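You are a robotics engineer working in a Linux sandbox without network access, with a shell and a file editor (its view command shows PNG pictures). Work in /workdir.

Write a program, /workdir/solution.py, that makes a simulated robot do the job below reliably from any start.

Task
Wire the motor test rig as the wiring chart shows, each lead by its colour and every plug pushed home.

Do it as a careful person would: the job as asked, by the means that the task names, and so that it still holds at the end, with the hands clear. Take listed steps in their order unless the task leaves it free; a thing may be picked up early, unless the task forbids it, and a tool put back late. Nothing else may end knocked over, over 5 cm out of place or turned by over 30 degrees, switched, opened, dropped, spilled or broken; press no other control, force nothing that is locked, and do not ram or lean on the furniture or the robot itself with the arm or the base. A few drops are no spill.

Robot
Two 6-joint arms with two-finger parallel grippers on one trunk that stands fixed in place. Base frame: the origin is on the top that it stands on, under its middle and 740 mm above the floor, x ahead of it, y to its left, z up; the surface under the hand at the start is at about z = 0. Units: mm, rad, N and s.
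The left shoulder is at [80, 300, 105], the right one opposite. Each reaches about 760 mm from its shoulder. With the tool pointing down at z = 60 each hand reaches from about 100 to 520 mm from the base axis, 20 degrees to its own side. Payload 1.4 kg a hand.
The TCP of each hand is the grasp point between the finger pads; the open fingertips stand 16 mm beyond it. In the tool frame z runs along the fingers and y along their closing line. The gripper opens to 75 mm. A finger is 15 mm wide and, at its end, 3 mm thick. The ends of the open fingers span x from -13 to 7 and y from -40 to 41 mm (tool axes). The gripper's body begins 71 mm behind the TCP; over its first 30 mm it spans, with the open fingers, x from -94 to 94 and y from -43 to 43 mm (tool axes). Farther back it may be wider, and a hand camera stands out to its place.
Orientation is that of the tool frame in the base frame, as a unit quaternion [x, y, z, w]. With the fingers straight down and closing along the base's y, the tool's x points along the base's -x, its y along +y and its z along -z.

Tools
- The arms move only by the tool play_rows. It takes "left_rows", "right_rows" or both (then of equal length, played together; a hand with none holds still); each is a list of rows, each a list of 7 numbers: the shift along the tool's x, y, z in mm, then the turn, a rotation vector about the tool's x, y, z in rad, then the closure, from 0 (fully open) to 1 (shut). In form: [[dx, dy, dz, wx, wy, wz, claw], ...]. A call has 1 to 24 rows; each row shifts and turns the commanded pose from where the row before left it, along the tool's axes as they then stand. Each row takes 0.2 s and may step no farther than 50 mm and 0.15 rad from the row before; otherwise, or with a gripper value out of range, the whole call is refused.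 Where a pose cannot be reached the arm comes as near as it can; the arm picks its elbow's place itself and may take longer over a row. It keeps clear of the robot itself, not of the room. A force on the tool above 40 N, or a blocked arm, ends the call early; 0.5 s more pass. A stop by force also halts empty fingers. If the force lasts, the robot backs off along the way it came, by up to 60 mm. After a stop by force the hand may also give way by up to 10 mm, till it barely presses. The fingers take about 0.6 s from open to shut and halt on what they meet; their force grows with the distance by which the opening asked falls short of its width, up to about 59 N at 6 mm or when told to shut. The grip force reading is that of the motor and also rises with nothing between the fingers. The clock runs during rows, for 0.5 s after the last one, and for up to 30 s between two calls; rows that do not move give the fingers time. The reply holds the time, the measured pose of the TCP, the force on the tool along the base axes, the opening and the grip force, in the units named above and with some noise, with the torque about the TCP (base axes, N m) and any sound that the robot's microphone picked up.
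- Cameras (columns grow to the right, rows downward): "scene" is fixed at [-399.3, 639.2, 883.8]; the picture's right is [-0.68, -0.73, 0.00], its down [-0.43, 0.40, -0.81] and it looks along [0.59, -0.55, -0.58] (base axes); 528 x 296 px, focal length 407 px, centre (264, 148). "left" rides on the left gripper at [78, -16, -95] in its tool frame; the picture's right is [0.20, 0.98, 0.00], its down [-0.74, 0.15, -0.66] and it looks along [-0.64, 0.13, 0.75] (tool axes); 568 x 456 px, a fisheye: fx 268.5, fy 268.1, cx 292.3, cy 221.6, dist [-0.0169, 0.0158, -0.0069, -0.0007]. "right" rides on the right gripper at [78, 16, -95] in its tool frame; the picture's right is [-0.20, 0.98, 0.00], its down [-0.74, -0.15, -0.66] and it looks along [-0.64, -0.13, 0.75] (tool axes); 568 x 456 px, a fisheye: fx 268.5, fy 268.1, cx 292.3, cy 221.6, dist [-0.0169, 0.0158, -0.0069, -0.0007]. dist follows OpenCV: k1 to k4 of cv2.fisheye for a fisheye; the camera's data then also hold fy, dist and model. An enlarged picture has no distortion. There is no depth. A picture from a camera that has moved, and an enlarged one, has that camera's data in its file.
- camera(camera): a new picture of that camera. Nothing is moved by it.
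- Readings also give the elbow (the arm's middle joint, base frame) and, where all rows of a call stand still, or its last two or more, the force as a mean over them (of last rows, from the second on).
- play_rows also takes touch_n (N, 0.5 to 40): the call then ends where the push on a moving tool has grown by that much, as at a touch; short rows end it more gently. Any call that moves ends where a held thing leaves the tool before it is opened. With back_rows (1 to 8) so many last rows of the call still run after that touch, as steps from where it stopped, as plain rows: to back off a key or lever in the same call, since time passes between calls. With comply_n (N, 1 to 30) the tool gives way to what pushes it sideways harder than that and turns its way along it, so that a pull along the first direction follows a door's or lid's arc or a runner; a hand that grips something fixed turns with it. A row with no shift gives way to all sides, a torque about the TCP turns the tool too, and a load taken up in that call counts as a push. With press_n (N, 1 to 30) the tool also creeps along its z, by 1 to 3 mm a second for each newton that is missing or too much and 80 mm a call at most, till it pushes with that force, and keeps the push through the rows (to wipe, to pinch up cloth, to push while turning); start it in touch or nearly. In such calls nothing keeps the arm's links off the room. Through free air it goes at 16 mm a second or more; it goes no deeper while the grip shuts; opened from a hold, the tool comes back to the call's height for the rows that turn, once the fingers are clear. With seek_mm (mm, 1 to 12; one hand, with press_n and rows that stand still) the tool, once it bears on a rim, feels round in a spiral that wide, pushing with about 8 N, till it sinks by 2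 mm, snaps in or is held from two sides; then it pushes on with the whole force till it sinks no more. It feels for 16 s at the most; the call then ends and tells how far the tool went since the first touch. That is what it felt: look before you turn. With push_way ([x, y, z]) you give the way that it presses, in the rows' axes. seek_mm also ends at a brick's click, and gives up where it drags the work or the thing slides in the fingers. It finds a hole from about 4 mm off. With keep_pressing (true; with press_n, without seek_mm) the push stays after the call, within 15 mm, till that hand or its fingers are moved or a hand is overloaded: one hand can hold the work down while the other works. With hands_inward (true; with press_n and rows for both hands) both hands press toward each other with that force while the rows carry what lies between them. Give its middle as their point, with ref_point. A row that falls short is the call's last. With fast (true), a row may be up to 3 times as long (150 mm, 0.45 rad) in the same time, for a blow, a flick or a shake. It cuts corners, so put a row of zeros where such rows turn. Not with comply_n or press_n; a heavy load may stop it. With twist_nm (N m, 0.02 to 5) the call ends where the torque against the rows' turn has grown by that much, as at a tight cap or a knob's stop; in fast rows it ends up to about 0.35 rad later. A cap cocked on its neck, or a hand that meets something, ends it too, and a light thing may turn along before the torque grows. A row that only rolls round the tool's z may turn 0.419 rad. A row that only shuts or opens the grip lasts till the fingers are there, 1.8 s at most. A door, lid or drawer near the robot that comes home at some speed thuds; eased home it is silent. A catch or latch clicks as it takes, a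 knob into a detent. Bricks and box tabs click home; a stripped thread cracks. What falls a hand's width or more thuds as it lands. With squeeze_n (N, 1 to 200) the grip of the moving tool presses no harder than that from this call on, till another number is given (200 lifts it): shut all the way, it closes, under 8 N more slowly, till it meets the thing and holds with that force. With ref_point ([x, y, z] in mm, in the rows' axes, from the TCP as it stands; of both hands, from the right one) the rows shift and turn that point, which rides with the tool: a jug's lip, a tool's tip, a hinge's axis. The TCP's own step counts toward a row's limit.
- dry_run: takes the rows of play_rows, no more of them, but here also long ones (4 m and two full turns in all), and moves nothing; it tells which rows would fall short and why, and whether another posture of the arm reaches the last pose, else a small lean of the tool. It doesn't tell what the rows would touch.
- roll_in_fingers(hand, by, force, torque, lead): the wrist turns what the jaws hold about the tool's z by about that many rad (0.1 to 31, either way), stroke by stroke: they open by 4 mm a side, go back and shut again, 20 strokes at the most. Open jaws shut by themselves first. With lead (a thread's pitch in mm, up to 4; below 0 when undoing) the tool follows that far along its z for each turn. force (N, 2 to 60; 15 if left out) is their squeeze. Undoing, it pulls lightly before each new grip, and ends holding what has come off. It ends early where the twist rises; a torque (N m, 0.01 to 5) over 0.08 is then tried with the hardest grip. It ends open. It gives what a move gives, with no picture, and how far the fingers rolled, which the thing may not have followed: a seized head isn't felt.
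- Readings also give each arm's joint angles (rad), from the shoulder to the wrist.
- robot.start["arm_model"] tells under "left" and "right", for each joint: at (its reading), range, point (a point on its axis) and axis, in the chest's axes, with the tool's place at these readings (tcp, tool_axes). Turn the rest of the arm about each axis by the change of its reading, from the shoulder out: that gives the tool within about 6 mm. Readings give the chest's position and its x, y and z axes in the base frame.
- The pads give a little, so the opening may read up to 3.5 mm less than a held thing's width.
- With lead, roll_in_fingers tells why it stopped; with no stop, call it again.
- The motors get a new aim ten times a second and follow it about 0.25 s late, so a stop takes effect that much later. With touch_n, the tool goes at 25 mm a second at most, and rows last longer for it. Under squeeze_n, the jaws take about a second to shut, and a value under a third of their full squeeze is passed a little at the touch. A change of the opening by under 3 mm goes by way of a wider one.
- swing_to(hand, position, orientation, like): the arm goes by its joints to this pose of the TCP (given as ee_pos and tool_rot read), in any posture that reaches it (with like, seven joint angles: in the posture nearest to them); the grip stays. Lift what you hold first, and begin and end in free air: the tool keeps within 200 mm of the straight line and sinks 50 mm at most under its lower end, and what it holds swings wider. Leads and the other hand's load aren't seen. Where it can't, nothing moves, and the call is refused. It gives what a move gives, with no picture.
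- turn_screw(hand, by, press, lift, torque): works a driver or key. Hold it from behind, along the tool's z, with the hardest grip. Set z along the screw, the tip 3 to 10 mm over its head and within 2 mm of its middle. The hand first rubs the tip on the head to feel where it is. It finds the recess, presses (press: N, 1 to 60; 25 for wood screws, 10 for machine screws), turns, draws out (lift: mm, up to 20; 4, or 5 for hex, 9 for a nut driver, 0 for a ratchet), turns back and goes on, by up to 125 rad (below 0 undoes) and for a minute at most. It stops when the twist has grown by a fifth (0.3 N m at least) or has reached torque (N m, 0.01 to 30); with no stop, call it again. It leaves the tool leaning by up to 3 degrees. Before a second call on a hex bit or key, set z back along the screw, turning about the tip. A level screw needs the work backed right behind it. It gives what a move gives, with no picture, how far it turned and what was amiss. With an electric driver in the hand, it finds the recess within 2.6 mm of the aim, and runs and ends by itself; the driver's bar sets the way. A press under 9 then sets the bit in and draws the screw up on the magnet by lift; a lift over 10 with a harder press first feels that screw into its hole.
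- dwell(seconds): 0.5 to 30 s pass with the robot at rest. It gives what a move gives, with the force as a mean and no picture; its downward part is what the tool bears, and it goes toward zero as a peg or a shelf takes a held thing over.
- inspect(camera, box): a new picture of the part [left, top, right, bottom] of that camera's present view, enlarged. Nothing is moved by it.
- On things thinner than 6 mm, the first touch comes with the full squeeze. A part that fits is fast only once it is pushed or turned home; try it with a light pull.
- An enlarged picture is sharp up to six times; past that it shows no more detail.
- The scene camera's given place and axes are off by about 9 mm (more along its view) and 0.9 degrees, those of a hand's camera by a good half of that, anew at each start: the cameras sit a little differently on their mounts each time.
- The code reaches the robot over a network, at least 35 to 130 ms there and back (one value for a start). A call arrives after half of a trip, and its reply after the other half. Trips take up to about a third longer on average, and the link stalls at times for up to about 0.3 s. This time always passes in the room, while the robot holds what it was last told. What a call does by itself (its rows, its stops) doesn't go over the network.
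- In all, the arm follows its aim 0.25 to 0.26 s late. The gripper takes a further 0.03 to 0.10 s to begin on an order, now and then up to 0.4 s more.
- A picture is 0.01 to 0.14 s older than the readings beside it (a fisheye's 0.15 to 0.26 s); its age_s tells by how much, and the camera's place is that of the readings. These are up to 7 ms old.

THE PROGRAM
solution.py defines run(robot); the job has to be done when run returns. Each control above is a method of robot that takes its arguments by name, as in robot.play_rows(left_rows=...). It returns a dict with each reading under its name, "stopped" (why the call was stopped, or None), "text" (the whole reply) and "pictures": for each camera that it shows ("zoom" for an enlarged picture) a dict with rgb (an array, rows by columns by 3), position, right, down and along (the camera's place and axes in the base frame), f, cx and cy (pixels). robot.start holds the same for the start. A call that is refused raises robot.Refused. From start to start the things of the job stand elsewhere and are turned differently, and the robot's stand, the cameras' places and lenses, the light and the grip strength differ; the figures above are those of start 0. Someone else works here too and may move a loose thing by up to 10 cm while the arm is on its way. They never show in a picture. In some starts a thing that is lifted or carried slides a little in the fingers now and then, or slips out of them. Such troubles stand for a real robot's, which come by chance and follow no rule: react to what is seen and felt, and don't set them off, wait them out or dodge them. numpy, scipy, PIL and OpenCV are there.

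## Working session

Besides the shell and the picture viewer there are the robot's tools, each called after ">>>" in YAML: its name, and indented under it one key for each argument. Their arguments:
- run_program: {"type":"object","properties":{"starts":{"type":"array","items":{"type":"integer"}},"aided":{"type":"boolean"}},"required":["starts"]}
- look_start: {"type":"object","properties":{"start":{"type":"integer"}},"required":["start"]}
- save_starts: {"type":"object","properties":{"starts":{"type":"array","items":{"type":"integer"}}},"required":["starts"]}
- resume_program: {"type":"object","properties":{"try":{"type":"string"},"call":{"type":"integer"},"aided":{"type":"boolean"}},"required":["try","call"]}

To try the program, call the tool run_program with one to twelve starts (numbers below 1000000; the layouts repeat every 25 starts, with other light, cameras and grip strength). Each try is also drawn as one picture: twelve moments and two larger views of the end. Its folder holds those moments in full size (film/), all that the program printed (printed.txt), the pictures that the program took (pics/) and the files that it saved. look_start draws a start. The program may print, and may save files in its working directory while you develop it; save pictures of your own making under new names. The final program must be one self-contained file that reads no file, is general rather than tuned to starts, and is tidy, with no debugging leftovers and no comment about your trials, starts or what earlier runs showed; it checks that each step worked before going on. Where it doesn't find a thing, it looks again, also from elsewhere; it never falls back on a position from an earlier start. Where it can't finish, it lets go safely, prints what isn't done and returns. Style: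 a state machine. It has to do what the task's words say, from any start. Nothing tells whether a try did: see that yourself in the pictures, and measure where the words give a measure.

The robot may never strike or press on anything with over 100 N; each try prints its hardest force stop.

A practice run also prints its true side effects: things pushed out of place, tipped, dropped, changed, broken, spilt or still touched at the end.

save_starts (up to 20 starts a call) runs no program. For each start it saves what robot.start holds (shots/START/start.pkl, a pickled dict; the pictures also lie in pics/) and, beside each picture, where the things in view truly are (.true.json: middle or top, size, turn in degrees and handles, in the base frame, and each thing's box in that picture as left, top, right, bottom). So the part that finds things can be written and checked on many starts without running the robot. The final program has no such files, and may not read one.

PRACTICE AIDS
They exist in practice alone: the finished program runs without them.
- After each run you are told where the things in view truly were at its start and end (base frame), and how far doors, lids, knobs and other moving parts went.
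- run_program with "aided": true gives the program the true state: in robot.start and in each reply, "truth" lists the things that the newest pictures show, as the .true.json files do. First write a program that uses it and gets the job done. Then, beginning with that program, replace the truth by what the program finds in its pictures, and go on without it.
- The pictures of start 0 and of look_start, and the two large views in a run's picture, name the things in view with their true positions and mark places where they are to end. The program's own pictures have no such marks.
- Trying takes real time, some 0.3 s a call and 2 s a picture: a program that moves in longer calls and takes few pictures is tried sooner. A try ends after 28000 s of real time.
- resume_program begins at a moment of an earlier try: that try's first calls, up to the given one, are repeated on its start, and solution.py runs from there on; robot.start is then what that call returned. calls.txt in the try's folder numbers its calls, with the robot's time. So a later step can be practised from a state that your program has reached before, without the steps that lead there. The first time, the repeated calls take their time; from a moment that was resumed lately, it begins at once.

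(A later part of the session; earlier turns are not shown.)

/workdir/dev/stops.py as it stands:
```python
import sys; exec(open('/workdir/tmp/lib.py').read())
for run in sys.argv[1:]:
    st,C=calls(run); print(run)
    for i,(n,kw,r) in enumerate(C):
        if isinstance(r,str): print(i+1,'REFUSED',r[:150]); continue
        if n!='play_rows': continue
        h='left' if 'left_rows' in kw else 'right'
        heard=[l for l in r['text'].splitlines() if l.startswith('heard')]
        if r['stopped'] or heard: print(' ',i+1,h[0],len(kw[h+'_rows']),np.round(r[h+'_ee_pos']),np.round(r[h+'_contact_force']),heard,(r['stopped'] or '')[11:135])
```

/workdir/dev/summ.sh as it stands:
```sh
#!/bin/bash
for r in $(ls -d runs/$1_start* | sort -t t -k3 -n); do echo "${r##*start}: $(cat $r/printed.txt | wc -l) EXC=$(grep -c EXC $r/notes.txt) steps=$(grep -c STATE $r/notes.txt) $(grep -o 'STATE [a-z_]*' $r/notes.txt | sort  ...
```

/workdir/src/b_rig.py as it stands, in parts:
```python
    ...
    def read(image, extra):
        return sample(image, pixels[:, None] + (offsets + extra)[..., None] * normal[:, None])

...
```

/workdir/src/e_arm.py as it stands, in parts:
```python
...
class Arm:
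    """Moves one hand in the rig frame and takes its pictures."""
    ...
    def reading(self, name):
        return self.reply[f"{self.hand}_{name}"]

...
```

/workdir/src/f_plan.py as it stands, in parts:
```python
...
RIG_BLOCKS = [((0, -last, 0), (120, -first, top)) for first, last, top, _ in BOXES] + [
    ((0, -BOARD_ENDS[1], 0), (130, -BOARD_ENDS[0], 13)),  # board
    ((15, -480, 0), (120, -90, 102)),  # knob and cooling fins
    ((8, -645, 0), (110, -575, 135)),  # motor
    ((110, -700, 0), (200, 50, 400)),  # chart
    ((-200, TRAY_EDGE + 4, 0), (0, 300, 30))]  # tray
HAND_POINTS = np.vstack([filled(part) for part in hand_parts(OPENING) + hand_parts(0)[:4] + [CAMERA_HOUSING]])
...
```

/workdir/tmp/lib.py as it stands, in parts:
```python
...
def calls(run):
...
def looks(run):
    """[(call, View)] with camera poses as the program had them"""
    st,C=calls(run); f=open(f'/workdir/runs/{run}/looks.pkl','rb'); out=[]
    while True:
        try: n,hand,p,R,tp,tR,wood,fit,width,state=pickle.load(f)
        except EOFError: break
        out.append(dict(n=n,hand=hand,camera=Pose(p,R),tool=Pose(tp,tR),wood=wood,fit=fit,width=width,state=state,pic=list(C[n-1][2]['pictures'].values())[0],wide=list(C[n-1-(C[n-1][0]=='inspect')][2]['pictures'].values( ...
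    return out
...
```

>>> run_program:
  starts: [73,74,75,76,77,78,79,80,81,82,83,84]

```text
start 73: the program ran to its end; ended at 794 s after 604 calls; force stops 0; side effects: none; picture: runs/021_start73/film.png
truly, at the start (base frame, mm): red lead middle [165.0, 142.0, 3.0]; red plug middle [289.0, 152.0, 6.0], turned -99.0 degrees; red plug middle [279.0, 93.0, 6.0], turned -99.0 degrees; black lead middle [209.0, 288.0, 3.0]; black plug middle [334.0, 290.0, 6.0], turned -103.0 degrees; black plug middle [320.0, 232.0, 6.0], turned -103.0 degrees; orange lead middle [239.0, 25.0, 4.0]; orange plug middle [329.0, 48.0, 6.0], turned -95.0 degrees; orange plug middle [321.0, -12.0, 6.0], turned -94.0 degrees; yellow lead middle [281.0, -362.0, 3.0]; yellow plug middle [365.0, -285.0, 6.0], turned -63.0 degrees; yellow plug middle [393.0, -338.0, 6.0], turned -63.0 degrees; blue lead middle [295.0, -14.0, 3.0]; blue plug middle [409.0, 15.0, 6.0], turned -91.0 degrees; blue plug middle [411.0, -45.0, 6.0], turned -92.0 degrees; green lead middle [311.0, -223.0, 3.0]
truly, at the end (base frame, mm): red lead middle [338.0, 161.0, 23.0]; red plug middle [434.0, 295.0, 46.0], turned -89.0 degrees; red plug middle [434.0, 29.0, 46.0], turned -90.0 degrees; black lead middle [337.0, 121.0, 25.0]; black plug middle [434.0, 255.0, 46.0], turned -90.0 degrees; black plug middle [434.0, -11.0, 46.0], turned -90.0 degrees; orange lead middle [347.0, 122.0, 30.0]; orange plug middle [430.0, 167.0, 46.0], turned -90.0 degrees; orange plug middle [430.0, 77.0, 46.0], turned -90.0 degrees; yellow lead middle [339.0, -187.0, 25.0]; yellow plug middle [434.0, -77.0, 46.0], turned -90.0 degrees; yellow plug middle [434.0, -275.0, 46.0], turned -90.0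 degrees; blue lead middle [335.0, -234.0, 39.0]; blue plug middle [434.0, -117.0, 46.0], turned -90.0 degrees; blue plug middle [434.0, -355.0, 46.0], turned -90.0 degrees; green lead middle [342.0, -222.0, 21.0]

start 74: the program ran to its end; ended at 854 s after 671 calls; force stops 0; side effects: none; picture: runs/021_start74/film.png
truly, at the start (base frame, mm): red lead middle [226.0, 26.0, 3.0]; red plug middle [349.0, 37.0, 6.0], turned -99.0 degrees; red plug middle [340.0, -22.0, 6.0], turned -99.0 degrees; black lead middle [286.0, 167.0, 3.0]; black plug middle [406.0, 201.0, 6.0], turned -88.0 degrees; black plug middle [408.0, 141.0, 6.0], turned -88.0 degrees; orange lead middle [263.0, -84.0, 3.0]; orange plug middle [355.0, -87.0, 6.0], turned -111.0 degrees; orange plug middle [333.0, -143.0, 6.0], turned -111.0 degrees; yellow lead middle [289.0, -457.0, 3.0]; yellow plug middle [403.0, -464.0, 6.0], turned -109.0 degrees; yellow plug middle [384.0, -521.0, 6.0], turned -109.0 degrees; blue lead middle [293.0, -205.0, 3.0]; blue plug middle [399.0, -153.0, 6.0], turned -80.0 degrees; blue plug middle [409.0, -212.0, 6.0], turned -80.0 degrees; green lead middle [187.0, -237.0, 3.0]
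truly, at the end (base frame, mm): red lead middle [340.0, 8.0, 24.0]; red plug middle [434.0, 145.0, 46.0], turned -90.0 degrees; red plug middle [434.0, -121.0, 46.0], turned -90.0 degrees; black lead middle [339.0, -20.0, 24.0]; black plug middle [434.0, 105.0, 46.0], turned -90.0 degrees; black plug middle [434.0, -161.0, 46.0], turned -90.0 degrees; orange lead middle [350.0, -28.0, 25.0]; orange plug middle [430.0, 18.0, 46.0], turned -90.0 degrees; orange plug middle [430.0, -73.0, 46.0], turned -90.0 degrees; yellow lead middle [339.0, -335.0, 24.0]; yellow plug middle [434.0, -227.0, 46.0], turned -90.0 degrees; yellow plug middle [434.0, -425.0, 46.0], turned -90.0 degrees; blue lead middle [340.0, -376.0, 24.0]; blue plug middle [434.0, -267.0, 46.0], turned -90.0 degrees; green lead middle [337.0, -386.0, 26.0]; green plug middle [434.0, -307.0, 46.0], turned -90.0 degrees

start 75: the program ran to its end; ended at 949 s after 682 calls; force stops 0; side effects: none; picture: runs/021_start75/film.png
truly, at the start (base frame, mm): red lead middle [291.0, 144.0, 4.0]; red plug middle [415.0, 137.0, 6.0], turned -107.0 degrees; red plug middle [396.0, 80.0, 6.0], turned -109.0 degrees; black lead middle [224.0, 207.0, 3.0]; black plug middle [335.0, 275.0, 6.0], turned -69.0 degrees; black plug middle [341.0, 216.0, 6.0], turned -70.0 degrees; orange lead middle [252.0, -19.0, 4.0]; orange plug middle [327.0, 34.0, 6.0], turned -74.0 degrees; orange plug middle [343.0, -24.0, 6.0], turned -76.0 degrees; yellow lead middle [247.0, -370.0, 4.0]; yellow plug middle [355.0, -356.0, 6.0], turned -96.0 degrees; yellow plug middle [357.0, -408.0, 6.0], turned -98.0 degrees; blue lead middle [244.0, -95.0, 5.0]; blue plug middle [359.0, -104.0, 6.0],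 turned -107.0 degrees; blue plug middle [348.0, -161.0, 6.0], turned -109.0 degrees; green lead middle [260.0, -315.0, 3.0]
truly, at the end (base frame, mm): red lead middle [339.0, 114.0, 22.0]; red plug middle [434.0, 245.0, 46.0], turned -90.0 degrees; red plug middle [434.0, -21.0, 46.0], turned -90.0 degrees; black lead middle [340.0, 79.0, 23.0]; black plug middle [434.0, 205.0, 46.0], turned -90.0 degrees; black plug middle [434.0, -61.0, 46.0], turned -90.0 degrees; orange lead middle [349.0, 71.0, 24.0]; orange plug middle [430.0, 118.0, 46.0], turned -90.0 degrees; orange plug middle [430.0, 27.0, 46.0], turned -90.0 degrees; yellow lead middle [337.0, -229.0, 25.0]; yellow plug middle [434.0, -127.0, 46.0], turned -90.0 degrees; yellow plug middle [434.0, -325.0, 46.0], turned -90.0 degrees; blue lead middle [338.0, -284.0, 24.0]; blue plug middle [434.0, -167.0, 46.0], turned -90.0 degrees; blue plug middle [434.0, -405.0, 46.0], turned -90.0 degrees; green lead middle [340.0, -287.0, 21.0]

start 76: the program ran to its end; ended at 869 s after 680 calls; force stops 0; side effects: none; picture: runs/021_start76/film.png
truly, at the start (base frame, mm): red lead middle [262.0, 30.0, 4.0]; red plug middle [377.0, 59.0, 6.0], turned 108.0 degrees; red plug middle [375.0, 3.0, 6.0], turned 72.0 degrees; black lead middle [225.0, 147.0, 3.0]; black plug middle [348.0, 162.0, 6.0], turned -97.0 degrees; black plug middle [341.0, 102.0, 6.0], turned -97.0 degrees; orange lead middle [331.0, -61.0, 3.0]; orange plug middle [415.0, -90.0, 6.0], turned -131.0 degrees; orange plug middle [382.0, -141.0, 6.0], turned -128.0 degrees; yellow lead middle [310.0, -431.0, 4.0]; yellow plug middle [421.0, -405.0, 6.0], turned -92.0 degrees; yellow plug middle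 [421.0, -465.0, 6.0], turned -91.0 degrees; blue lead middle [242.0, -289.0, 3.0]; blue plug middle [339.0, -217.0, 6.0], turned -66.0 degrees; blue plug middle [358.0, -273.0, 6.0], turned -69.0 degrees; green lead middle [245.0, -373.0, 3.0]
truly, at the end (base frame, mm): red lead middle [356.0, 10.0, 32.0]; red plug middle [432.0, 145.0, 46.0], turned 90.0 degrees; red plug middle [434.0, -121.0, 46.0], turned 90.0 degrees; black lead middle [338.0, -22.0, 23.0]; black plug middle [434.0, 105.0, 46.0], turned -90.0 degrees; black plug middle [434.0, -161.0, 46.0], turned -91.0 degrees; orange lead middle [350.0, -37.0, 25.0]; orange plug middle [430.0, 18.0, 46.0], turned -90.0 degrees; orange plug middle [430.0, -73.0, 46.0], turned -90.0 degrees; yellow lead middle [345.0, -343.0, 25.0]; yellow plug middle [434.0, -227.0, 46.0], turned -90.0 degrees; yellow plug middle [434.0, -425.0, 46.0], turned -90.0 degrees; blue lead middle [342.0, -379.0, 25.0]; blue plug middle [434.0, -267.0, 46.0], turned -89.0 degrees; green lead middle [339.0, -388.0, 21.0]; green plug middle [434.0, -307.0, 46.0], turned -90.0 degrees

start 77: the program ran to its end; ended at 866 s after 679 calls; force stops 0; side effects: none; picture: runs/021_start77/film.png
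truly, at the start (base frame, mm): red lead middle [277.0, -16.0, 3.0]; red plug middle [400.0, 2.0, 6.0], turned -96.0 degrees; red plug middle [394.0, -58.0, 6.0], turned -96.0 degrees; black lead middle [223.0, 160.0, 3.0]; black plug middle [347.0, 175.0, 6.0], turned -97.0 degrees; black plug middle [340.0, 116.0, 6.0], turned -97.0 degrees; orange lead middle [253.0, -146.0, 4.0]; orange plug middle [336.0, -99.0, 6.0], turned -76.0 degrees; orange plug middle [339.0, -153.0, 7.0], turned -73.0 degrees; yellow lead middle [285.0, -506.0, 3.0]; yellow plug middle [384.0, -449.0, 6.0], turned -75.0 degrees; yellow plug middle [399.0, -507.0, 6.0], turned -75.0 degrees; blue lead middle [300.0, -217.0, 4.0]; blue plug middle [417.0, -217.0, 6.0], turned -102.0 degrees; blue plug middle [406.0, -275.0, 6.0], turned -105.0 degrees; green lead middle [255.0, -333.0, 3.0]
truly, at the end (base frame, mm): red lead middle [340.0, 4.0, 24.0]; red plug middle [434.0, 145.0, 46.0], turned -90.0 degrees; red plug middle [434.0, -121.0, 46.0], turned -90.0 degrees; black lead middle [337.0, -23.0, 24.0]; black plug middle [434.0, 105.0, 46.0], turned -90.0 degrees; black plug middle [434.0, -161.0, 46.0], turned -91.0 degrees; orange lead middle [347.0, -26.0, 29.0]; orange plug middle [430.0, 18.0, 46.0], turned -90.0 degrees; orange plug middle [430.0, -73.0, 46.0], turned -90.0 degrees; yellow lead middle [337.0, -333.0, 26.0]; yellow plug middle [434.0, -227.0, 46.0], turned -90.0 degrees; yellow plug middle [434.0, -425.0, 46.0], turned -90.0 degrees; blue lead middle [339.0, -387.0, 22.0]; blue plug middle [434.0, -267.0, 46.0], turned -90.0 degrees; blue plug middle [434.0, -505.0, 46.0], turned -90.0 degrees; green lead middle [341.0, -371.0, 28.0]

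start 78: the program ran to its end; ended at 1922 s after 1414 calls; force stops 26, the hardest at 54 N; side effects: none; picture: runs/021_start78/film.png
truly, at the start (base frame, mm): red lead middle [230.0, 101.0, 3.0]; red plug middle [348.0, 137.0, 6.0], turned -87.0 degrees; red plug middle [352.0, 77.0, 6.0], turned -87.0 degrees; black lead middle [299.0, 179.0, 3.0]; black plug middle [416.0, 197.0, 6.0], turned -86.0 degrees; black plug middle [420.0, 137.0, 6.0], turned -86.0 degrees; orange lead middle [249.0, -8.0, 3.0]; orange plug middle [340.0, 6.0, 6.0], turned -100.0 degrees; orange plug middle [329.0, -53.0, 6.0], turned -100.0 degrees; yellow lead middle [197.0, -332.0, 3.0]; yellow plug middle [311.0, -321.0, 6.0], turned -100.0 degrees; yellow plug middle [301.0, -380.0, 6.0], turned -100.0 degrees; blue lead middle [331.0, -77.0, 6.0]; blue plug middle [416.0, 7.0, 6.0], turned -95.0 degrees; blue plug middle [411.0, -53.0, 6.0], turned -95.0 degrees; green lead middle [272.0, -162.0, 3.0]
truly, at the end (base frame, mm): red lead middle [337.0, 110.0, 24.0]; red plug middle [434.0, 245.0, 46.0], turned -89.0 degrees; red plug middle [434.0, -21.0, 46.0], turned -90.0 degrees; black lead middle [341.0, 63.0, 15.0]; black plug middle [430.0, 198.0, 6.0], turned -42.0 degrees; black plug middle [434.0, -61.0, 46.0], turned -90.0 degrees; orange lead middle [346.0, 73.0, 32.0]; orange plug middle [430.0, 117.0, 46.0], turned -90.0 degrees; orange plug middle [430.0, 27.0, 46.0], turned -90.0 degrees; yellow lead middle [338.0, -227.0, 22.0]; yellow plug middle [434.0, -127.0, 46.0], turned -90.0 degrees; yellow plug middle [434.0, -325.0, 46.0], turned -90.0 degrees; blue lead middle [350.0, -299.0, 26.0]; blue plug middle [434.0, -167.0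, 46.0], turned -90.0 degrees; blue plug middle [434.0, -405.0, 46.0], turned -91.0 degrees; green lead middle [342.0, -278.0, 25.0]
Not done: the red plug in supply + was not seen to be home.
Not done: the red plug in controller + was not seen to be home.
Not done: the black plug in supply - was not seen to be home.
Not done: the black plug in controller - was not seen to be home.
Not done: the orange plug in tester OUT was not seen to be home.
Not done: the orange plug in controller IN was not seen to be home.
Not done: the yellow plug in controller A was not seen to be home.
Not done: the yellow plug in motor 1 was not seen to be home.
Not done: the blue plug in controller B was not seen to be home.
Not done: the blue plug in motor 3 was not seen to be home.
Not done: the green plug in controller C was not seen to be home.
Not done: the green plug in motor 2 was not seen to be home.

start 79: the program ran to its end; ended at 977 s after 737 calls; force stops 0; side effects: none; picture: runs/021_start79/film.png
truly, at the start (base frame, mm): red lead middle [195.0, 58.0, 3.0]; red plug middle [318.0, 80.0, 6.0], turned -94.0 degrees; red plug middle [314.0, 20.0, 6.0], turned -94.0 degrees; black lead middle [288.0, 238.0, 3.0]; black plug middle [413.0, 223.0, 6.0], turned -114.0 degrees; black plug middle [389.0, 168.0, 6.0], turned -114.0 degrees; orange lead middle [298.0, -56.0, 3.0]; orange plug middle [386.0, -33.0, 6.0], turned -95.0 degrees; orange plug middle [381.0, -93.0, 6.0], turned -95.0 degrees; yellow lead middle [248.0, -407.0, 3.0]; yellow plug middle [360.0, -384.0, 6.0], turned -94.0 degrees; yellow plug middle [357.0, -444.0, 6.0], turned -94.0 degrees; blue lead middle [288.0, -132.0, 3.0]; blue plug middle [408.0, -141.0, 6.0],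 turned -109.0 degrees; blue plug middle [388.0, -198.0, 6.0], turned -109.0 degrees; green lead middle [231.0, -221.0, 3.0]
truly, at the end (base frame, mm): red lead middle [338.0, 62.0, 23.0]; red plug middle [434.0, 195.0, 46.0], turned -89.0 degrees; red plug middle [434.0, -71.0, 46.0], turned -90.0 degrees; black lead middle [338.0, 18.0, 26.0]; black plug middle [434.0, 155.0, 46.0], turned -90.0 degrees; black plug middle [434.0, -111.0, 46.0], turned -91.0 degrees; orange lead middle [347.0, 30.0, 30.0]; orange plug middle [430.0, 68.0, 46.0], turned -90.0 degrees; orange plug middle [430.0, -23.0, 46.0], turned -90.0 degrees; yellow lead middle [344.0, -301.0, 30.0]; yellow plug middle [434.0, -177.0, 46.0], turned -89.0 degrees; yellow plug middle [434.0, -375.0, 46.0], turned -89.0 degrees; blue lead middle [338.0, -330.0, 25.0]; blue plug middle [434.0, -217.0, 46.0], turned -90.0 degrees; blue plug middle [434.0, -455.0, 46.0], turned -91.0 degrees; green lead middle [337.0, -331.0, 25.0]

start 80: the program ran to its end; ended at 1037 s after 775 calls; force stops 0; side effects: none; picture: runs/021_start80/film.png
truly, at the start (base frame, mm): red lead middle [221.0, 125.0, 3.0]; red plug middle [345.0, 111.0, 6.0], turned -110.0 degrees; red plug middle [324.0, 55.0, 6.0], turned -110.0 degrees; black lead middle [208.0, 270.0, 3.0]; black plug middle [323.0, 224.0, 6.0], turned -126.0 degrees; black plug middle [288.0, 175.0, 6.0], turned -126.0 degrees; orange lead middle [288.0, 19.0, 3.0]; orange plug middle [378.0, 3.0, 6.0], turned -119.0 degrees; orange plug middle [349.0, -49.0, 6.0], turned -119.0 degrees; yellow lead middle [243.0, -387.0, 3.0]; yellow plug middle [351.0, -350.0, 6.0], turned -86.0 degrees; yellow plug middle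 [355.0, -410.0, 6.0], turned -86.0 degrees; blue lead middle [270.0, -135.0, 3.0]; blue plug middle [381.0, -91.0, 6.0], turned -83.0 degrees; blue plug middle [388.0, -151.0, 6.0], turned -83.0 degrees; green lead middle [271.0, -293.0, 3.0]
truly, at the end (base frame, mm): red lead middle [343.0, 99.0, 25.0]; red plug middle [434.0, 245.0, 46.0], turned -89.0 degrees; red plug middle [434.0, -21.0, 46.0], turned -90.0 degrees; black lead middle [339.0, 67.0, 23.0]; black plug middle [434.0, 205.0, 46.0], turned -89.0 degrees; black plug middle [434.0, -61.0, 46.0], turned -90.0 degrees; orange lead middle [351.0, 82.0, 25.0]; orange plug middle [430.0, 117.0, 46.0], turned -90.0 degrees; orange plug middle [430.0, 27.0, 46.0], turned -90.0 degrees; yellow lead middle [342.0, -237.0, 26.0]; yellow plug middle [434.0, -127.0, 46.0], turned -89.0 degrees; yellow plug middle [434.0, -325.0, 46.0], turned -90.0 degrees; blue lead middle [344.0, -266.0, 25.0]; blue plug middle [434.0, -167.0, 46.0], turned -90.0 degrees; blue plug middle [433.0, -405.0, 46.0], turned -91.0 degrees; green lead middle [341.0, -268.0, 23.0]

start 81: the program ran to its end; ended at 815 s after 627 calls; force stops 0; side effects: none; picture: runs/021_start81/film.png
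truly, at the start (base frame, mm): red lead middle [280.0, 114.0, 3.0]; red plug middle [404.0, 116.0, 6.0], turned -103.0 degrees; red plug middle [391.0, 58.0, 6.0], turned -103.0 degrees; black lead middle [230.0, 235.0, 3.0]; black plug middle [355.0, 240.0, 6.0], turned -102.0 degrees; black plug middle [342.0, 181.0, 6.0], turned -102.0 degrees; orange lead middle [300.0, -71.0, 3.0]; orange plug middle [357.0, 1.0, 6.0], turned -58.0 degrees; orange plug middle [389.0, -50.0, 6.0], turned -58.0 degrees; yellow lead middle [297.0, -315.0, 3.0]; yellow plug middle [411.0, -306.0, 6.0], turned -101.0 degrees; yellow plug middle [400.0, -365.0, 6.0], turned -101.0 degrees; blue lead middle [301.0, -156.0, 3.0]; blue plug middle [404.0, -96.0, 6.0], turned -74.0 degrees; blue plug middle [420.0, -153.0, 6.0], turned -74.0 degrees; green lead middle [286.0, -239.0, 3.0]
truly, at the end (base frame, mm): red lead middle [339.0, 106.0, 21.0]; red plug middle [434.0, 245.0, 46.0], turned -90.0 degrees; red plug middle [434.0, -21.0, 46.0], turned -90.0 degrees; black lead middle [340.0, 79.0, 24.0]; black plug middle [434.0, 205.0, 46.0], turned -90.0 degrees; black plug middle [434.0, -61.0, 46.0], turned -90.0 degrees; orange lead middle [349.0, 71.0, 25.0]; orange plug middle [430.0, 117.0, 46.0], turned -90.0 degrees; orange plug middle [430.0, 27.0, 46.0], turned -90.0 degrees; yellow lead middle [342.0, -244.0, 26.0]; yellow plug middle [434.0, -127.0, 46.0], turned -90.0 degrees; yellow plug middle [434.0, -325.0, 46.0], turned -90.0 degrees; blue lead middle [338.0, -285.0, 25.0]; blue plug middle [434.0, -167.0, 46.0], turned -90.0 degrees; blue plug middle [434.0, -405.0, 46.0], turned -90.0 degrees; green lead middle [341.0, -280.0, 23.0]

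start 82: the program ran to its end; ended at 751 s after 596 calls; force stops 0; side effects: none; picture: runs/021_start82/film.png
truly, at the start (base frame, mm): red lead middle [241.0, -57.0, 3.0]; red plug middle [326.0, 34.0, 6.0], turned -57.0 degrees; red plug middle [358.0, -17.0, 6.0], turned -57.0 degrees; black lead middle [279.0, 71.0, 3.0]; black plug middle [383.0, 139.0, 6.0], turned -71.0 degrees; black plug middle [403.0, 82.0, 6.0], turned -71.0 degrees; orange lead middle [253.0, -128.0, 6.0]; orange plug middle [335.0, -96.0, 6.0], turned -90.0 degrees; orange plug middle [343.0, -155.0, 6.0], turned -89.0 degrees; yellow lead middle [248.0, -395.0, 5.0]; yellow plug middle [355.0, -423.0, 6.0], turned -122.0 degrees; yellow plug middle [331.0, -477.0, 6.0], turned -119.0 degrees; blue lead middle [297.0, -153.0, 3.0]; blue plug middle [417.0, -167.0, 6.0], turned -111.0 degrees; blue plug middle [392.0, -222.0, 6.0], turned -105.0 degrees; green lead middle [309.0, -335.0, 4.0]
truly, at the end (base frame, mm): red lead middle [342.0, 6.0, 22.0]; red plug middle [434.0, 145.0, 46.0], turned -90.0 degrees; red plug middle [434.0, -121.0, 46.0], turned -90.0 degrees; black lead middle [345.0, -27.0, 30.0]; black plug middle [434.0, -161.0, 46.0], turned -90.0 degrees; black plug middle [434.0, 105.0, 46.0], turned -90.0 degrees; orange lead middle [346.0, -26.0, 34.0]; orange plug middle [430.0, 18.0, 46.0], turned -90.0 degrees; orange plug middle [430.0, -73.0, 46.0], turned -90.0 degrees; yellow lead middle [341.0, -335.0, 26.0]; yellow plug middle [434.0, -227.0, 46.0], turned -90.0 degrees; yellow plug middle [434.0, -425.0, 46.0], turned -90.0 degrees; blue lead middle [338.0, -378.0, 25.0]; blue plug middle [434.0, -267.0, 46.0],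 turned -90.0 degrees; green lead middle [338.0, -386.0, 23.0]; green plug middle [434.0, -307.0, 46.0], turned -90.0 degrees

start 83: the program ran to its end; ended at 1335 s after 999 calls; force stops 0; side effects: none; picture: runs/021_start83/film.png
truly, at the start (base frame, mm): red lead middle [224.0, 123.0, 3.0]; red plug middle [347.0, 102.0, 6.0], turned -115.0 degrees; red plug middle [321.0, 47.0, 6.0], turned -115.0 degrees; black lead middle [253.0, 200.0, 3.0]; black plug middle [377.0, 203.0, 6.0], turned -101.0 degrees; black plug middle [365.0, 144.0, 6.0], turned -101.0 degrees; orange lead middle [294.0, -60.0, 3.0]; orange plug middle [381.0, -30.0, 6.0], turned -90.0 degrees; orange plug middle [380.0, -90.0, 6.0], turned -90.0 degrees; yellow lead middle [289.0, -435.0, 3.0]; yellow plug middle [382.0, -368.0, 6.0], turned -70.0 degrees; yellow plug middle [403.0, -425.0, 6.0], turned -70.0 degrees; blue lead middle [292.0, -186.0, 3.0]; blue plug middle [400.0, -133.0, 6.0], turned -79.0 degrees; blue plug middle [409.0, -193.0, 6.0], turned -78.0 degrees; green lead middle [205.0, -235.0, 4.0]
truly, at the end (base frame, mm): red lead middle [339.0, 64.0, 22.0]; red plug middle [434.0, 195.0, 46.0], turned -90.0 degrees; red plug middle [434.0, -71.0, 46.0], turned -90.0 degrees; black lead middle [345.0, 32.0, 24.0]; black plug middle [434.0, 155.0, 46.0], turned -90.0 degrees; black plug middle [434.0, -111.0, 46.0], turned -90.0 degrees; orange lead middle [351.0, 25.0, 23.0]; orange plug middle [430.0, 68.0, 46.0], turned -90.0 degrees; orange plug middle [430.0, -23.0, 46.0], turned -90.0 degrees; yellow lead middle [340.0, -280.0, 25.0]; yellow plug middle [434.0, -177.0, 46.0], turned -90.0 degrees; yellow plug middle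 [434.0, -375.0, 46.0], turned -90.0 degrees; blue lead middle [338.0, -341.0, 25.0]; blue plug middle [434.0, -217.0, 46.0], turned -89.0 degrees; blue plug middle [434.0, -455.0, 46.0], turned -91.0 degrees; green lead middle [351.0, -327.0, 32.0]

start 84: the program ran to its end; ended at 1094 s after 805 calls; force stops 0; side effects: none; picture: runs/021_start84/film.png
truly, at the start (base frame, mm): red lead middle [263.0, 195.0, 3.0]; red plug middle [373.0, 253.0, 6.0], turned -76.0 degrees; red plug middle [388.0, 194.0, 6.0], turned -76.0 degrees; black lead middle [255.0, 329.0, 3.0]; black plug middle [376.0, 359.0, 6.0], turned -90.0 degrees; black plug middle [376.0, 299.0, 6.0], turned -90.0 degrees; orange lead middle [282.0, 63.0, 3.0]; orange plug middle [364.0, 104.0, 6.0], turned -83.0 degrees; orange plug middle [371.0, 44.0, 6.0], turned -83.0 degrees; yellow lead middle [269.0, -232.0, 3.0]; yellow plug middle [380.0, -203.0, 6.0], turned -90.0 degrees; yellow plug middle [380.0, -263.0, 6.0], turned -90.0 degrees; blue lead middle [280.0, -41.0, 3.0]; blue plug middle [395.0, -9.0, 6.0], turned -89.0 degrees; blue plug middle [396.0, -69.0, 6.0], turned -89.0 degrees; green lead middle [241.0, -152.0, 3.0]
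truly, at the end (base frame, mm): red lead middle [344.0, 197.0, 23.0]; red plug middle [434.0, 345.0, 46.0], turned -90.0 degrees; red plug middle [434.0, 79.0, 46.0], turned -91.0 degrees; black lead middle [338.0, 168.0, 25.0]; black plug middle [434.0, 305.0, 46.0], turned -90.0 degrees; black plug middle [434.0, 39.0, 46.0], turned -90.0 degrees; orange lead middle [349.0, 181.0, 28.0]; orange plug middle [430.0, 217.0, 46.0], turned -90.0 degrees; orange plug middle [430.0, 127.0, 46.0], turned -90.0 degrees; yellow lead middle [339.0, -133.0, 26.0]; yellow plug middle [434.0, -27.0, 46.0], turned -90.0 degrees; yellow plug middle [434.0, -225.0, 46.0], turned -90.0 degrees; blue lead middle [339.0, -187.0, 24.0]; blue plug middle [434.0, -67.0, 46.0], turned -90.0 degrees; blue plug middle [434.0, -305.0, 46.0], turned -90.0 degrees; green lead middle [339.0, -185.0, 23.0]
```

```bash
cd /workdir; dev/summ.sh 021; python3 dev/att.py 021_start78 | cut -c1-170; python3 dev/stops.py 021_start78 | grep -v snap | cut -c1-130 | head -12
```

```text
73: 0 EXC=0 steps=147 approach=13 let_go=1 push=12 release=12 set_down=1 
74: 0 EXC=0 steps=162 approach=14 let_go=2 push=13 release=12 set_down=2 
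75: 0 EXC=0 steps=169 approach=15 let_go=3 push=12 release=12 set_down=3 
76: 0 EXC=0 steps=171 approach=16 let_go=4 push=12 release=12 set_down=4 
77: 0 EXC=0 steps=165 approach=15 let_go=3 push=12 release=12 set_down=3 
78: 12 EXC=0 steps=330 approach=31 let_go=20 push=17 release=14 search=5 set_down=6 unplug=3 
79: 0 EXC=0 steps=180 approach=16 let_go=4 push=13 release=13 set_down=4 unplug=1 
80: 0 EXC=0 steps=196 approach=18 let_go=6 push=13 release=13 set_down=5 unplug=1 
81: 0 EXC=0 steps=154 approach=14 let_go=2 push=12 put_back=1 release=12 set_down=2 
82: 0 EXC=0 steps=142 approach=12 push=12 release=12 search=1 
83: 0 EXC=0 steps=247 approach=20 let_go=8 push=21 put_back=1 release=14 set_down=8 unplug=2 
84: 0 EXC=0 steps=197 approach=16 let_go=4 push=14 release=14 set_down=4 unplug=2 
== 021_start78
  53 r yel cA   (-124,-568,7) h-10 s-1 0.9 w0@-20  W9.9 push release gap0.1 0.7 
  99 r yel m1   (-137,-628,6) h-78 s-1 0.9 w0@-20  W9.9 push release gap-0.1 0.8 
 138 r gre m2   (-55,-433,6) h2 s-1 0.9 w0@-20  W9.9 push release gap-0.1 0.7 
 199 r blu N    (-23,-298,6) h-5 s0 0.9 w0*@-20  W9.9 set_down ->(-55,-510) let_go  
 233 l red c+   (-82,-167,6) h3 s-1 0.9 w0@-20  W9.9 push release gap4.9 0.6 
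 274 l red s+   (-87,-106,8) h21 s0 0.9 w0@-20  W10.6 push release gap-0.1 0.7 
 319 l bla c-   (-13,-107,6) h3 s0 0.7 w0@-20  W9.9 push push push push release gap-0.3 0.8 
 438 l bla s-   (-8,-39,6) h48 s0 0.9 w10@-20  W0.0 let_go  STOP@448 limit at 46 N (the readings
 461 l ora N    (-106,-300,8) h-10 s-1 0.9 w0*@-19  W11.0 set_down ->(-155,-310) let_go  
 488 r blu cB   (-67,-324,6) h8 s0 0.9 w0@-20  W9.9 push release gap-0.5 0.8 
 529 r blu m3   (-47,-520,6) h-38 s-1 0.9 w0@-20  W9.9 push release gap-0.1 0.8 
 572 l ora tOUT (-95,-244,6) h-12 s0 0.8 w2@-19 out31 W11.0 push release gap0.1 0.8 
 644 r blu cB   (-133,-399,8) h43 s-1 0.9 w0@-20  W9.9 push release gap-0.1 0.8 
 685 r gre N    (-43,-373,6) h54 s-1 0.9 w10cable*@-91 out101 W0.0 let_go  
 708 l ora cIN  (-149,-300,6) h-79 s0 0.8 w4@-19  W11.0 push release gap-0.8 0.8 
 756 l bla s-   (-7,-39,6) h47 s0 0.8 w11@-20  W0.0 let_go  STOP@766 limit at 50 N (the readings
 791 r yel cA   (-66,-464,6) h22 s-2 0.9 w1@-20 out35 W9.9 push release gap-0.1 0.7 
 853 r yel cA   (-77,-328,8) h38 s-2 0.9 w0@-20  W9.9 push release gap0.2 0.7 
 891 r gre cC   (-52,-373,6) h61 s-1 0.9 w14cable*@-71 out56 W1.1 set_down ->(-80,-340) let_go  
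 915 r gre cC   (-95,-345,7) h20 s-11 0.9 w0@-19  W9.9 push release gap0.1 0.7 
 958 l bla s-   (-7,-39,6) h47 s0 0.9 w10@-20  W0.0 let_go  STOP@968 limit at 48 N (the readings
 983 l bla s-   (-7,-39,6) h47 s0 0.8 w11@-20  W0.0 let_go  STOP@993 limit at 48 N (the readings
1007 l bla s-   (-7,-39,6) h48 s0 0.8 w10@-20  W0.0 let_go  STOP@1017 limit at 48 N (the readings
1032 l bla s-   (-7,-39,6) h48 s0 0.9 w10@-20  W0.0 let_go  STOP@1042 limit at 52 N (the readings
1054 l bla s-   (-7,-39,5) h47 s0 0.9 w10@-20  W0.0 let_go  STOP@1064 limit at 46 N (the readings
1078 l bla s-   (-7,-39,6) h47 s0 0.9 w11@-20  W0.0 let_go  STOP@1088 limit at 49 N (the readings
1103 l bla s-   (-7,-39,6) h47 s0 0.9 w11@-20  W0.0 let_go  STOP@1113 limit at 46 N (the readings
1127 l bla s-   (-7,-39,6) h48 s0 0.9 w10@-20  W0.0 let_go  STOP@1137 limit at 49 N (the readings
1151 l bla s-   (-7,-39,6) h47 s0 0.9 w10@-20  W0.0 let_go  STOP@1161 limit at 48 N (the readings
1175 l bla s-   (-7,-39,6) h48 s0 0.9 w10@-20  W0.0 let_go  STOP@1185 limit at 46 N (the readings
1199 l bla s-   (-8,-39,6) h47 s0 0.9 w10@-20  W0.0 let_go  STOP@1209 limit at 46 N (the readings
     1224 search
     1262 search
        supply - [-6.4 1. ] 0.43 88 yaw 0 0.63
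     1299 search
        supply - [-3.25 0. ] 0.38 85 yaw 0 0.51
     1340 search
     1381 search
021_start78
  188 r 8 [ 365. -124.   77.] [3. 1. 0.] ['heard: pop'] 
  446 l 5 [405. 206.  27.] [-8.  3.  2.] [] row 4 (left hand): the force on the tool passed its limit at 46 N (the readings are fr
  452 l 2 [404. 208.  22.] [-2. -1.  6.] [] row 2 (left hand): the force on the tool passed its limit at 43 N (the readings are fr
  633 r 8 [ 367. -162.   80.] [ 2.  0. -0.] ['heard: pop'] 
  764 l 5 [407. 209.  30.] [-4.  1.  0.] [] row 4 (left hand): the force on the tool passed its limit at 50 N (the readings are fr
  769 l 4 [401. 208.  24.] [-3.  0.  4.] [] row 4 (left hand): the force on the tool passed its limit at 47 N (the readings are fr
  842 r 6 [ 367. -123.   80.] [2. 1. 0.] ['heard: pop'] 
  966 l 5 [406. 209.  28.] [-2.  2.  1.] [] row 4 (left hand): the force on the tool passed its limit at 48 N (the readings are fr
  972 l 2 [402. 211.  23.] [-2.  1.  1.] [] row 2 (left hand): the force on the tool passed its limit at 47 N (the readings are fr
  991 l 5 [407. 209.  30.] [-6.  2.  1.] [] row 4 (left hand): the force on the tool passed its limit at 48 N (the readings are fr
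  996 l 4 [400. 212.  25.] [-7.  4.  1.] [] row 4 (left hand): the force on the tool passed its limit at 50 N (the readings are fr
```

```bash
cd /workdir && awk '$1>=438 && $1<=455' runs/021_start78/notes.txt | cut -c1-170; cat > tmp/t1.py <<'E'
exec(open('/workdir/tmp/lib.py').read()); exec(open('/workdir/src/f_plan.py').read())
run='021_start78'; st,C=calls(run); L=looks(run)
class Rb: start=st
arm=Arm(Rb,'left'); arm.model.state=[l for l in L if l['n']<=448][-1]['state']
for n in range(444,454):
    if C[n-1][0]!='play_rows': continue
    arm.reply=C[n-1][2]; t=arm.tool; R=t.R
    P=t(HAND_POINTS); low,high=np.array(RIG_BLOCKS).transpose(1,0,2); d=np.linalg.norm(np.maximum(0,np.maximum(low-P[:,None],P[:,None]-high)),axis=2); i,j=np.unravel_index(d.argmin(),d.shape)
    print(n,t.p,'yaw %.0f pitch %.0f'%(np.degrees(np.arctan2(-R[0,1],R[1,1])),np.degrees(np.arccos(-R[2,2]))),'clear %.1f'%d.min(),HAND_POINTS[i],P[i],j,arm.reading('contact_force'),arm.reading('ft_torque'),arm.width)
E
python3 tmp/t1.py; python3 dev/sheet.py 021_start78 447 448 442 -c 3 -w 520 | tail -1; ls runs/021_start78/film
```

```text
438 574s l over -167.51803563581137 [261, 268, 260] 
438 574s l seen black [(0.81, array([ -5., -37.,   5.]), 46, 0)] 
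438 574s l seen orange [(0.89, array([-105., -301.,    6.]), -10, -1), (0.74, array([ -92., -243.,    6.]), -10, -1)] 
438 574s l seen yellow [(0.75, array([ -73., -470.,    9.]), 20, 3)] 
438 574s l seen blue [(0.95, array([ -68., -324.,    6.]), 8, -1)] 
438 574s l seen green [(0.91, array([ -43., -375.,    6.]), 53, 0)] 
438 574s l crossed {'yel/gre': [0, 2], 'gre/yel': [0, 2], 'blu/yel': [-1, 1], 'blu/gre': [-1, 1]} 
438 574s l STATE choose black supply - 
438 574s l options [('c C', 'gre', [-43.0, -374.0], 7.2), ('s -', 'bla', [-5.0, -37.0], 7.4), ('tUT', 'ora', [-92.0, -243.0], 14.0), (None, 'gre', [-43.0, -374.0], 15.2),
438 574s l   way green controller C right 16.4 False False 24.6 
438 574s l   way black supply - left 10.6 True True 18.1 
438 574s l   way orange tester OUT left 12.6 False False 26.6 
438 574s l   way orange tester OUT right 12.6 False False 30.0 
438 574s l   way green None right 11.4 False False 27.6 
438 574s l   way black None left 7.6 False False 24.9 
438 574s l   way orange None left 7.6 False False 25.4 
438 574s l STATE approach black supply - 
443 588s l hover [ -7.64 -38.69   5.51] 48 0 0.89 0.94 99 120 [-2.58  0.82  0.03] 
443 588s l way 10.5 True True [-19.78   0.01  -4.7 ] 
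443 588s l STATE grasp black supply - 
443 588s l past [ 3.77 -5.9  -0.  ] out 0 
448 595s l low [-1.13  0.14 -0.13] 1.0 39 24 err [ 14.06 -11.6  -11.62] STOP stopped in row 4 (left hand): the force on the tool passed its limit at 46 N (the readings
453 602s l shut err [ 12.95 -11.05  -5.54] 0.0 
453 602s l STATE let_go black supply - 
454 603s l STATE look_again black supply - 
454 603s l STATE overview black supply - 
444 [-26.88 -57.42  33.66] yaw 32 pitch 33 clear 7.0 [-22.  -15.5  -9. ] [ -7.04 -63.44  53.04] 0 [-6.8, -5.5, 10.6] [0.24, -0.77, -0.07] 0.0
445 [-34.23 -47.86  33.63] yaw 33 pitch 33 clear 12.6 [-36. -25. -42.] [-12.55 -66.96  87.02] 0 [-18.7, 0.3, 19.4] [-0.22, -2.04, -0.35] 18.2
446 [-38.7  -44.85  28.96] yaw 33 pitch 33 clear 14.2 [-60. -62. -70.] [  9.76 -95.5  115.16] 5 [-8.0, 2.9, 2.0] [-0.04, -0.47, 0.01] 17.1
449 [-38.09 -48.22  29.54] yaw 34 pitch 32 clear 15.0 [-40.67 -28.17 -53.  ] [-14.92 -70.93  94.37] 0 [-10.6, 2.9, 2.4] [-0.25, -0.9, 0.02] 17.9
450 [-38.54 -48.95  29.98] yaw 34 pitch 32 clear 14.7 [-40.67 -28.17 -53.  ] [-14.54 -71.46  94.57] 0 [-11.0, 3.0, 7.7] [-0.41, -1.16, 0.02] 17.5
451 [-36.32 -47.24  22.67] yaw 35 pitch 34 clear 9.4 [-60. -62. -70.] [ 11.42 -95.39 110.68] 5 [-23.6, 1.3, 25.1] [-0.61, -2.84, -0.19] 16.7
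452 [-39.89 -42.97  24.42] yaw 36 pitch 34 clear 10.7 [-60. -62. -70.] [  9.14 -92.58 110.91] 5 [-2.3, -1.1, 5.8] [0.02, -0.47, -0.06] 16.3
453 [-37.58 -45.4   22.88] yaw 35 pitch 34 clear 8.9 [-60. -62. -70.] [ 11.   -94.34 109.99] 5 [-2.3, 0.5, 0.3] [0.1, 0.02, -0.02] 0.0
00_0s.png
01_49s.png
02_110s.png
03_180s.png
04_281s.png
05_431s.png
06_661s.png
07_814s.png
08_1010s.png
09_1253s.png
10_1626s.png
11_1922s.png
```

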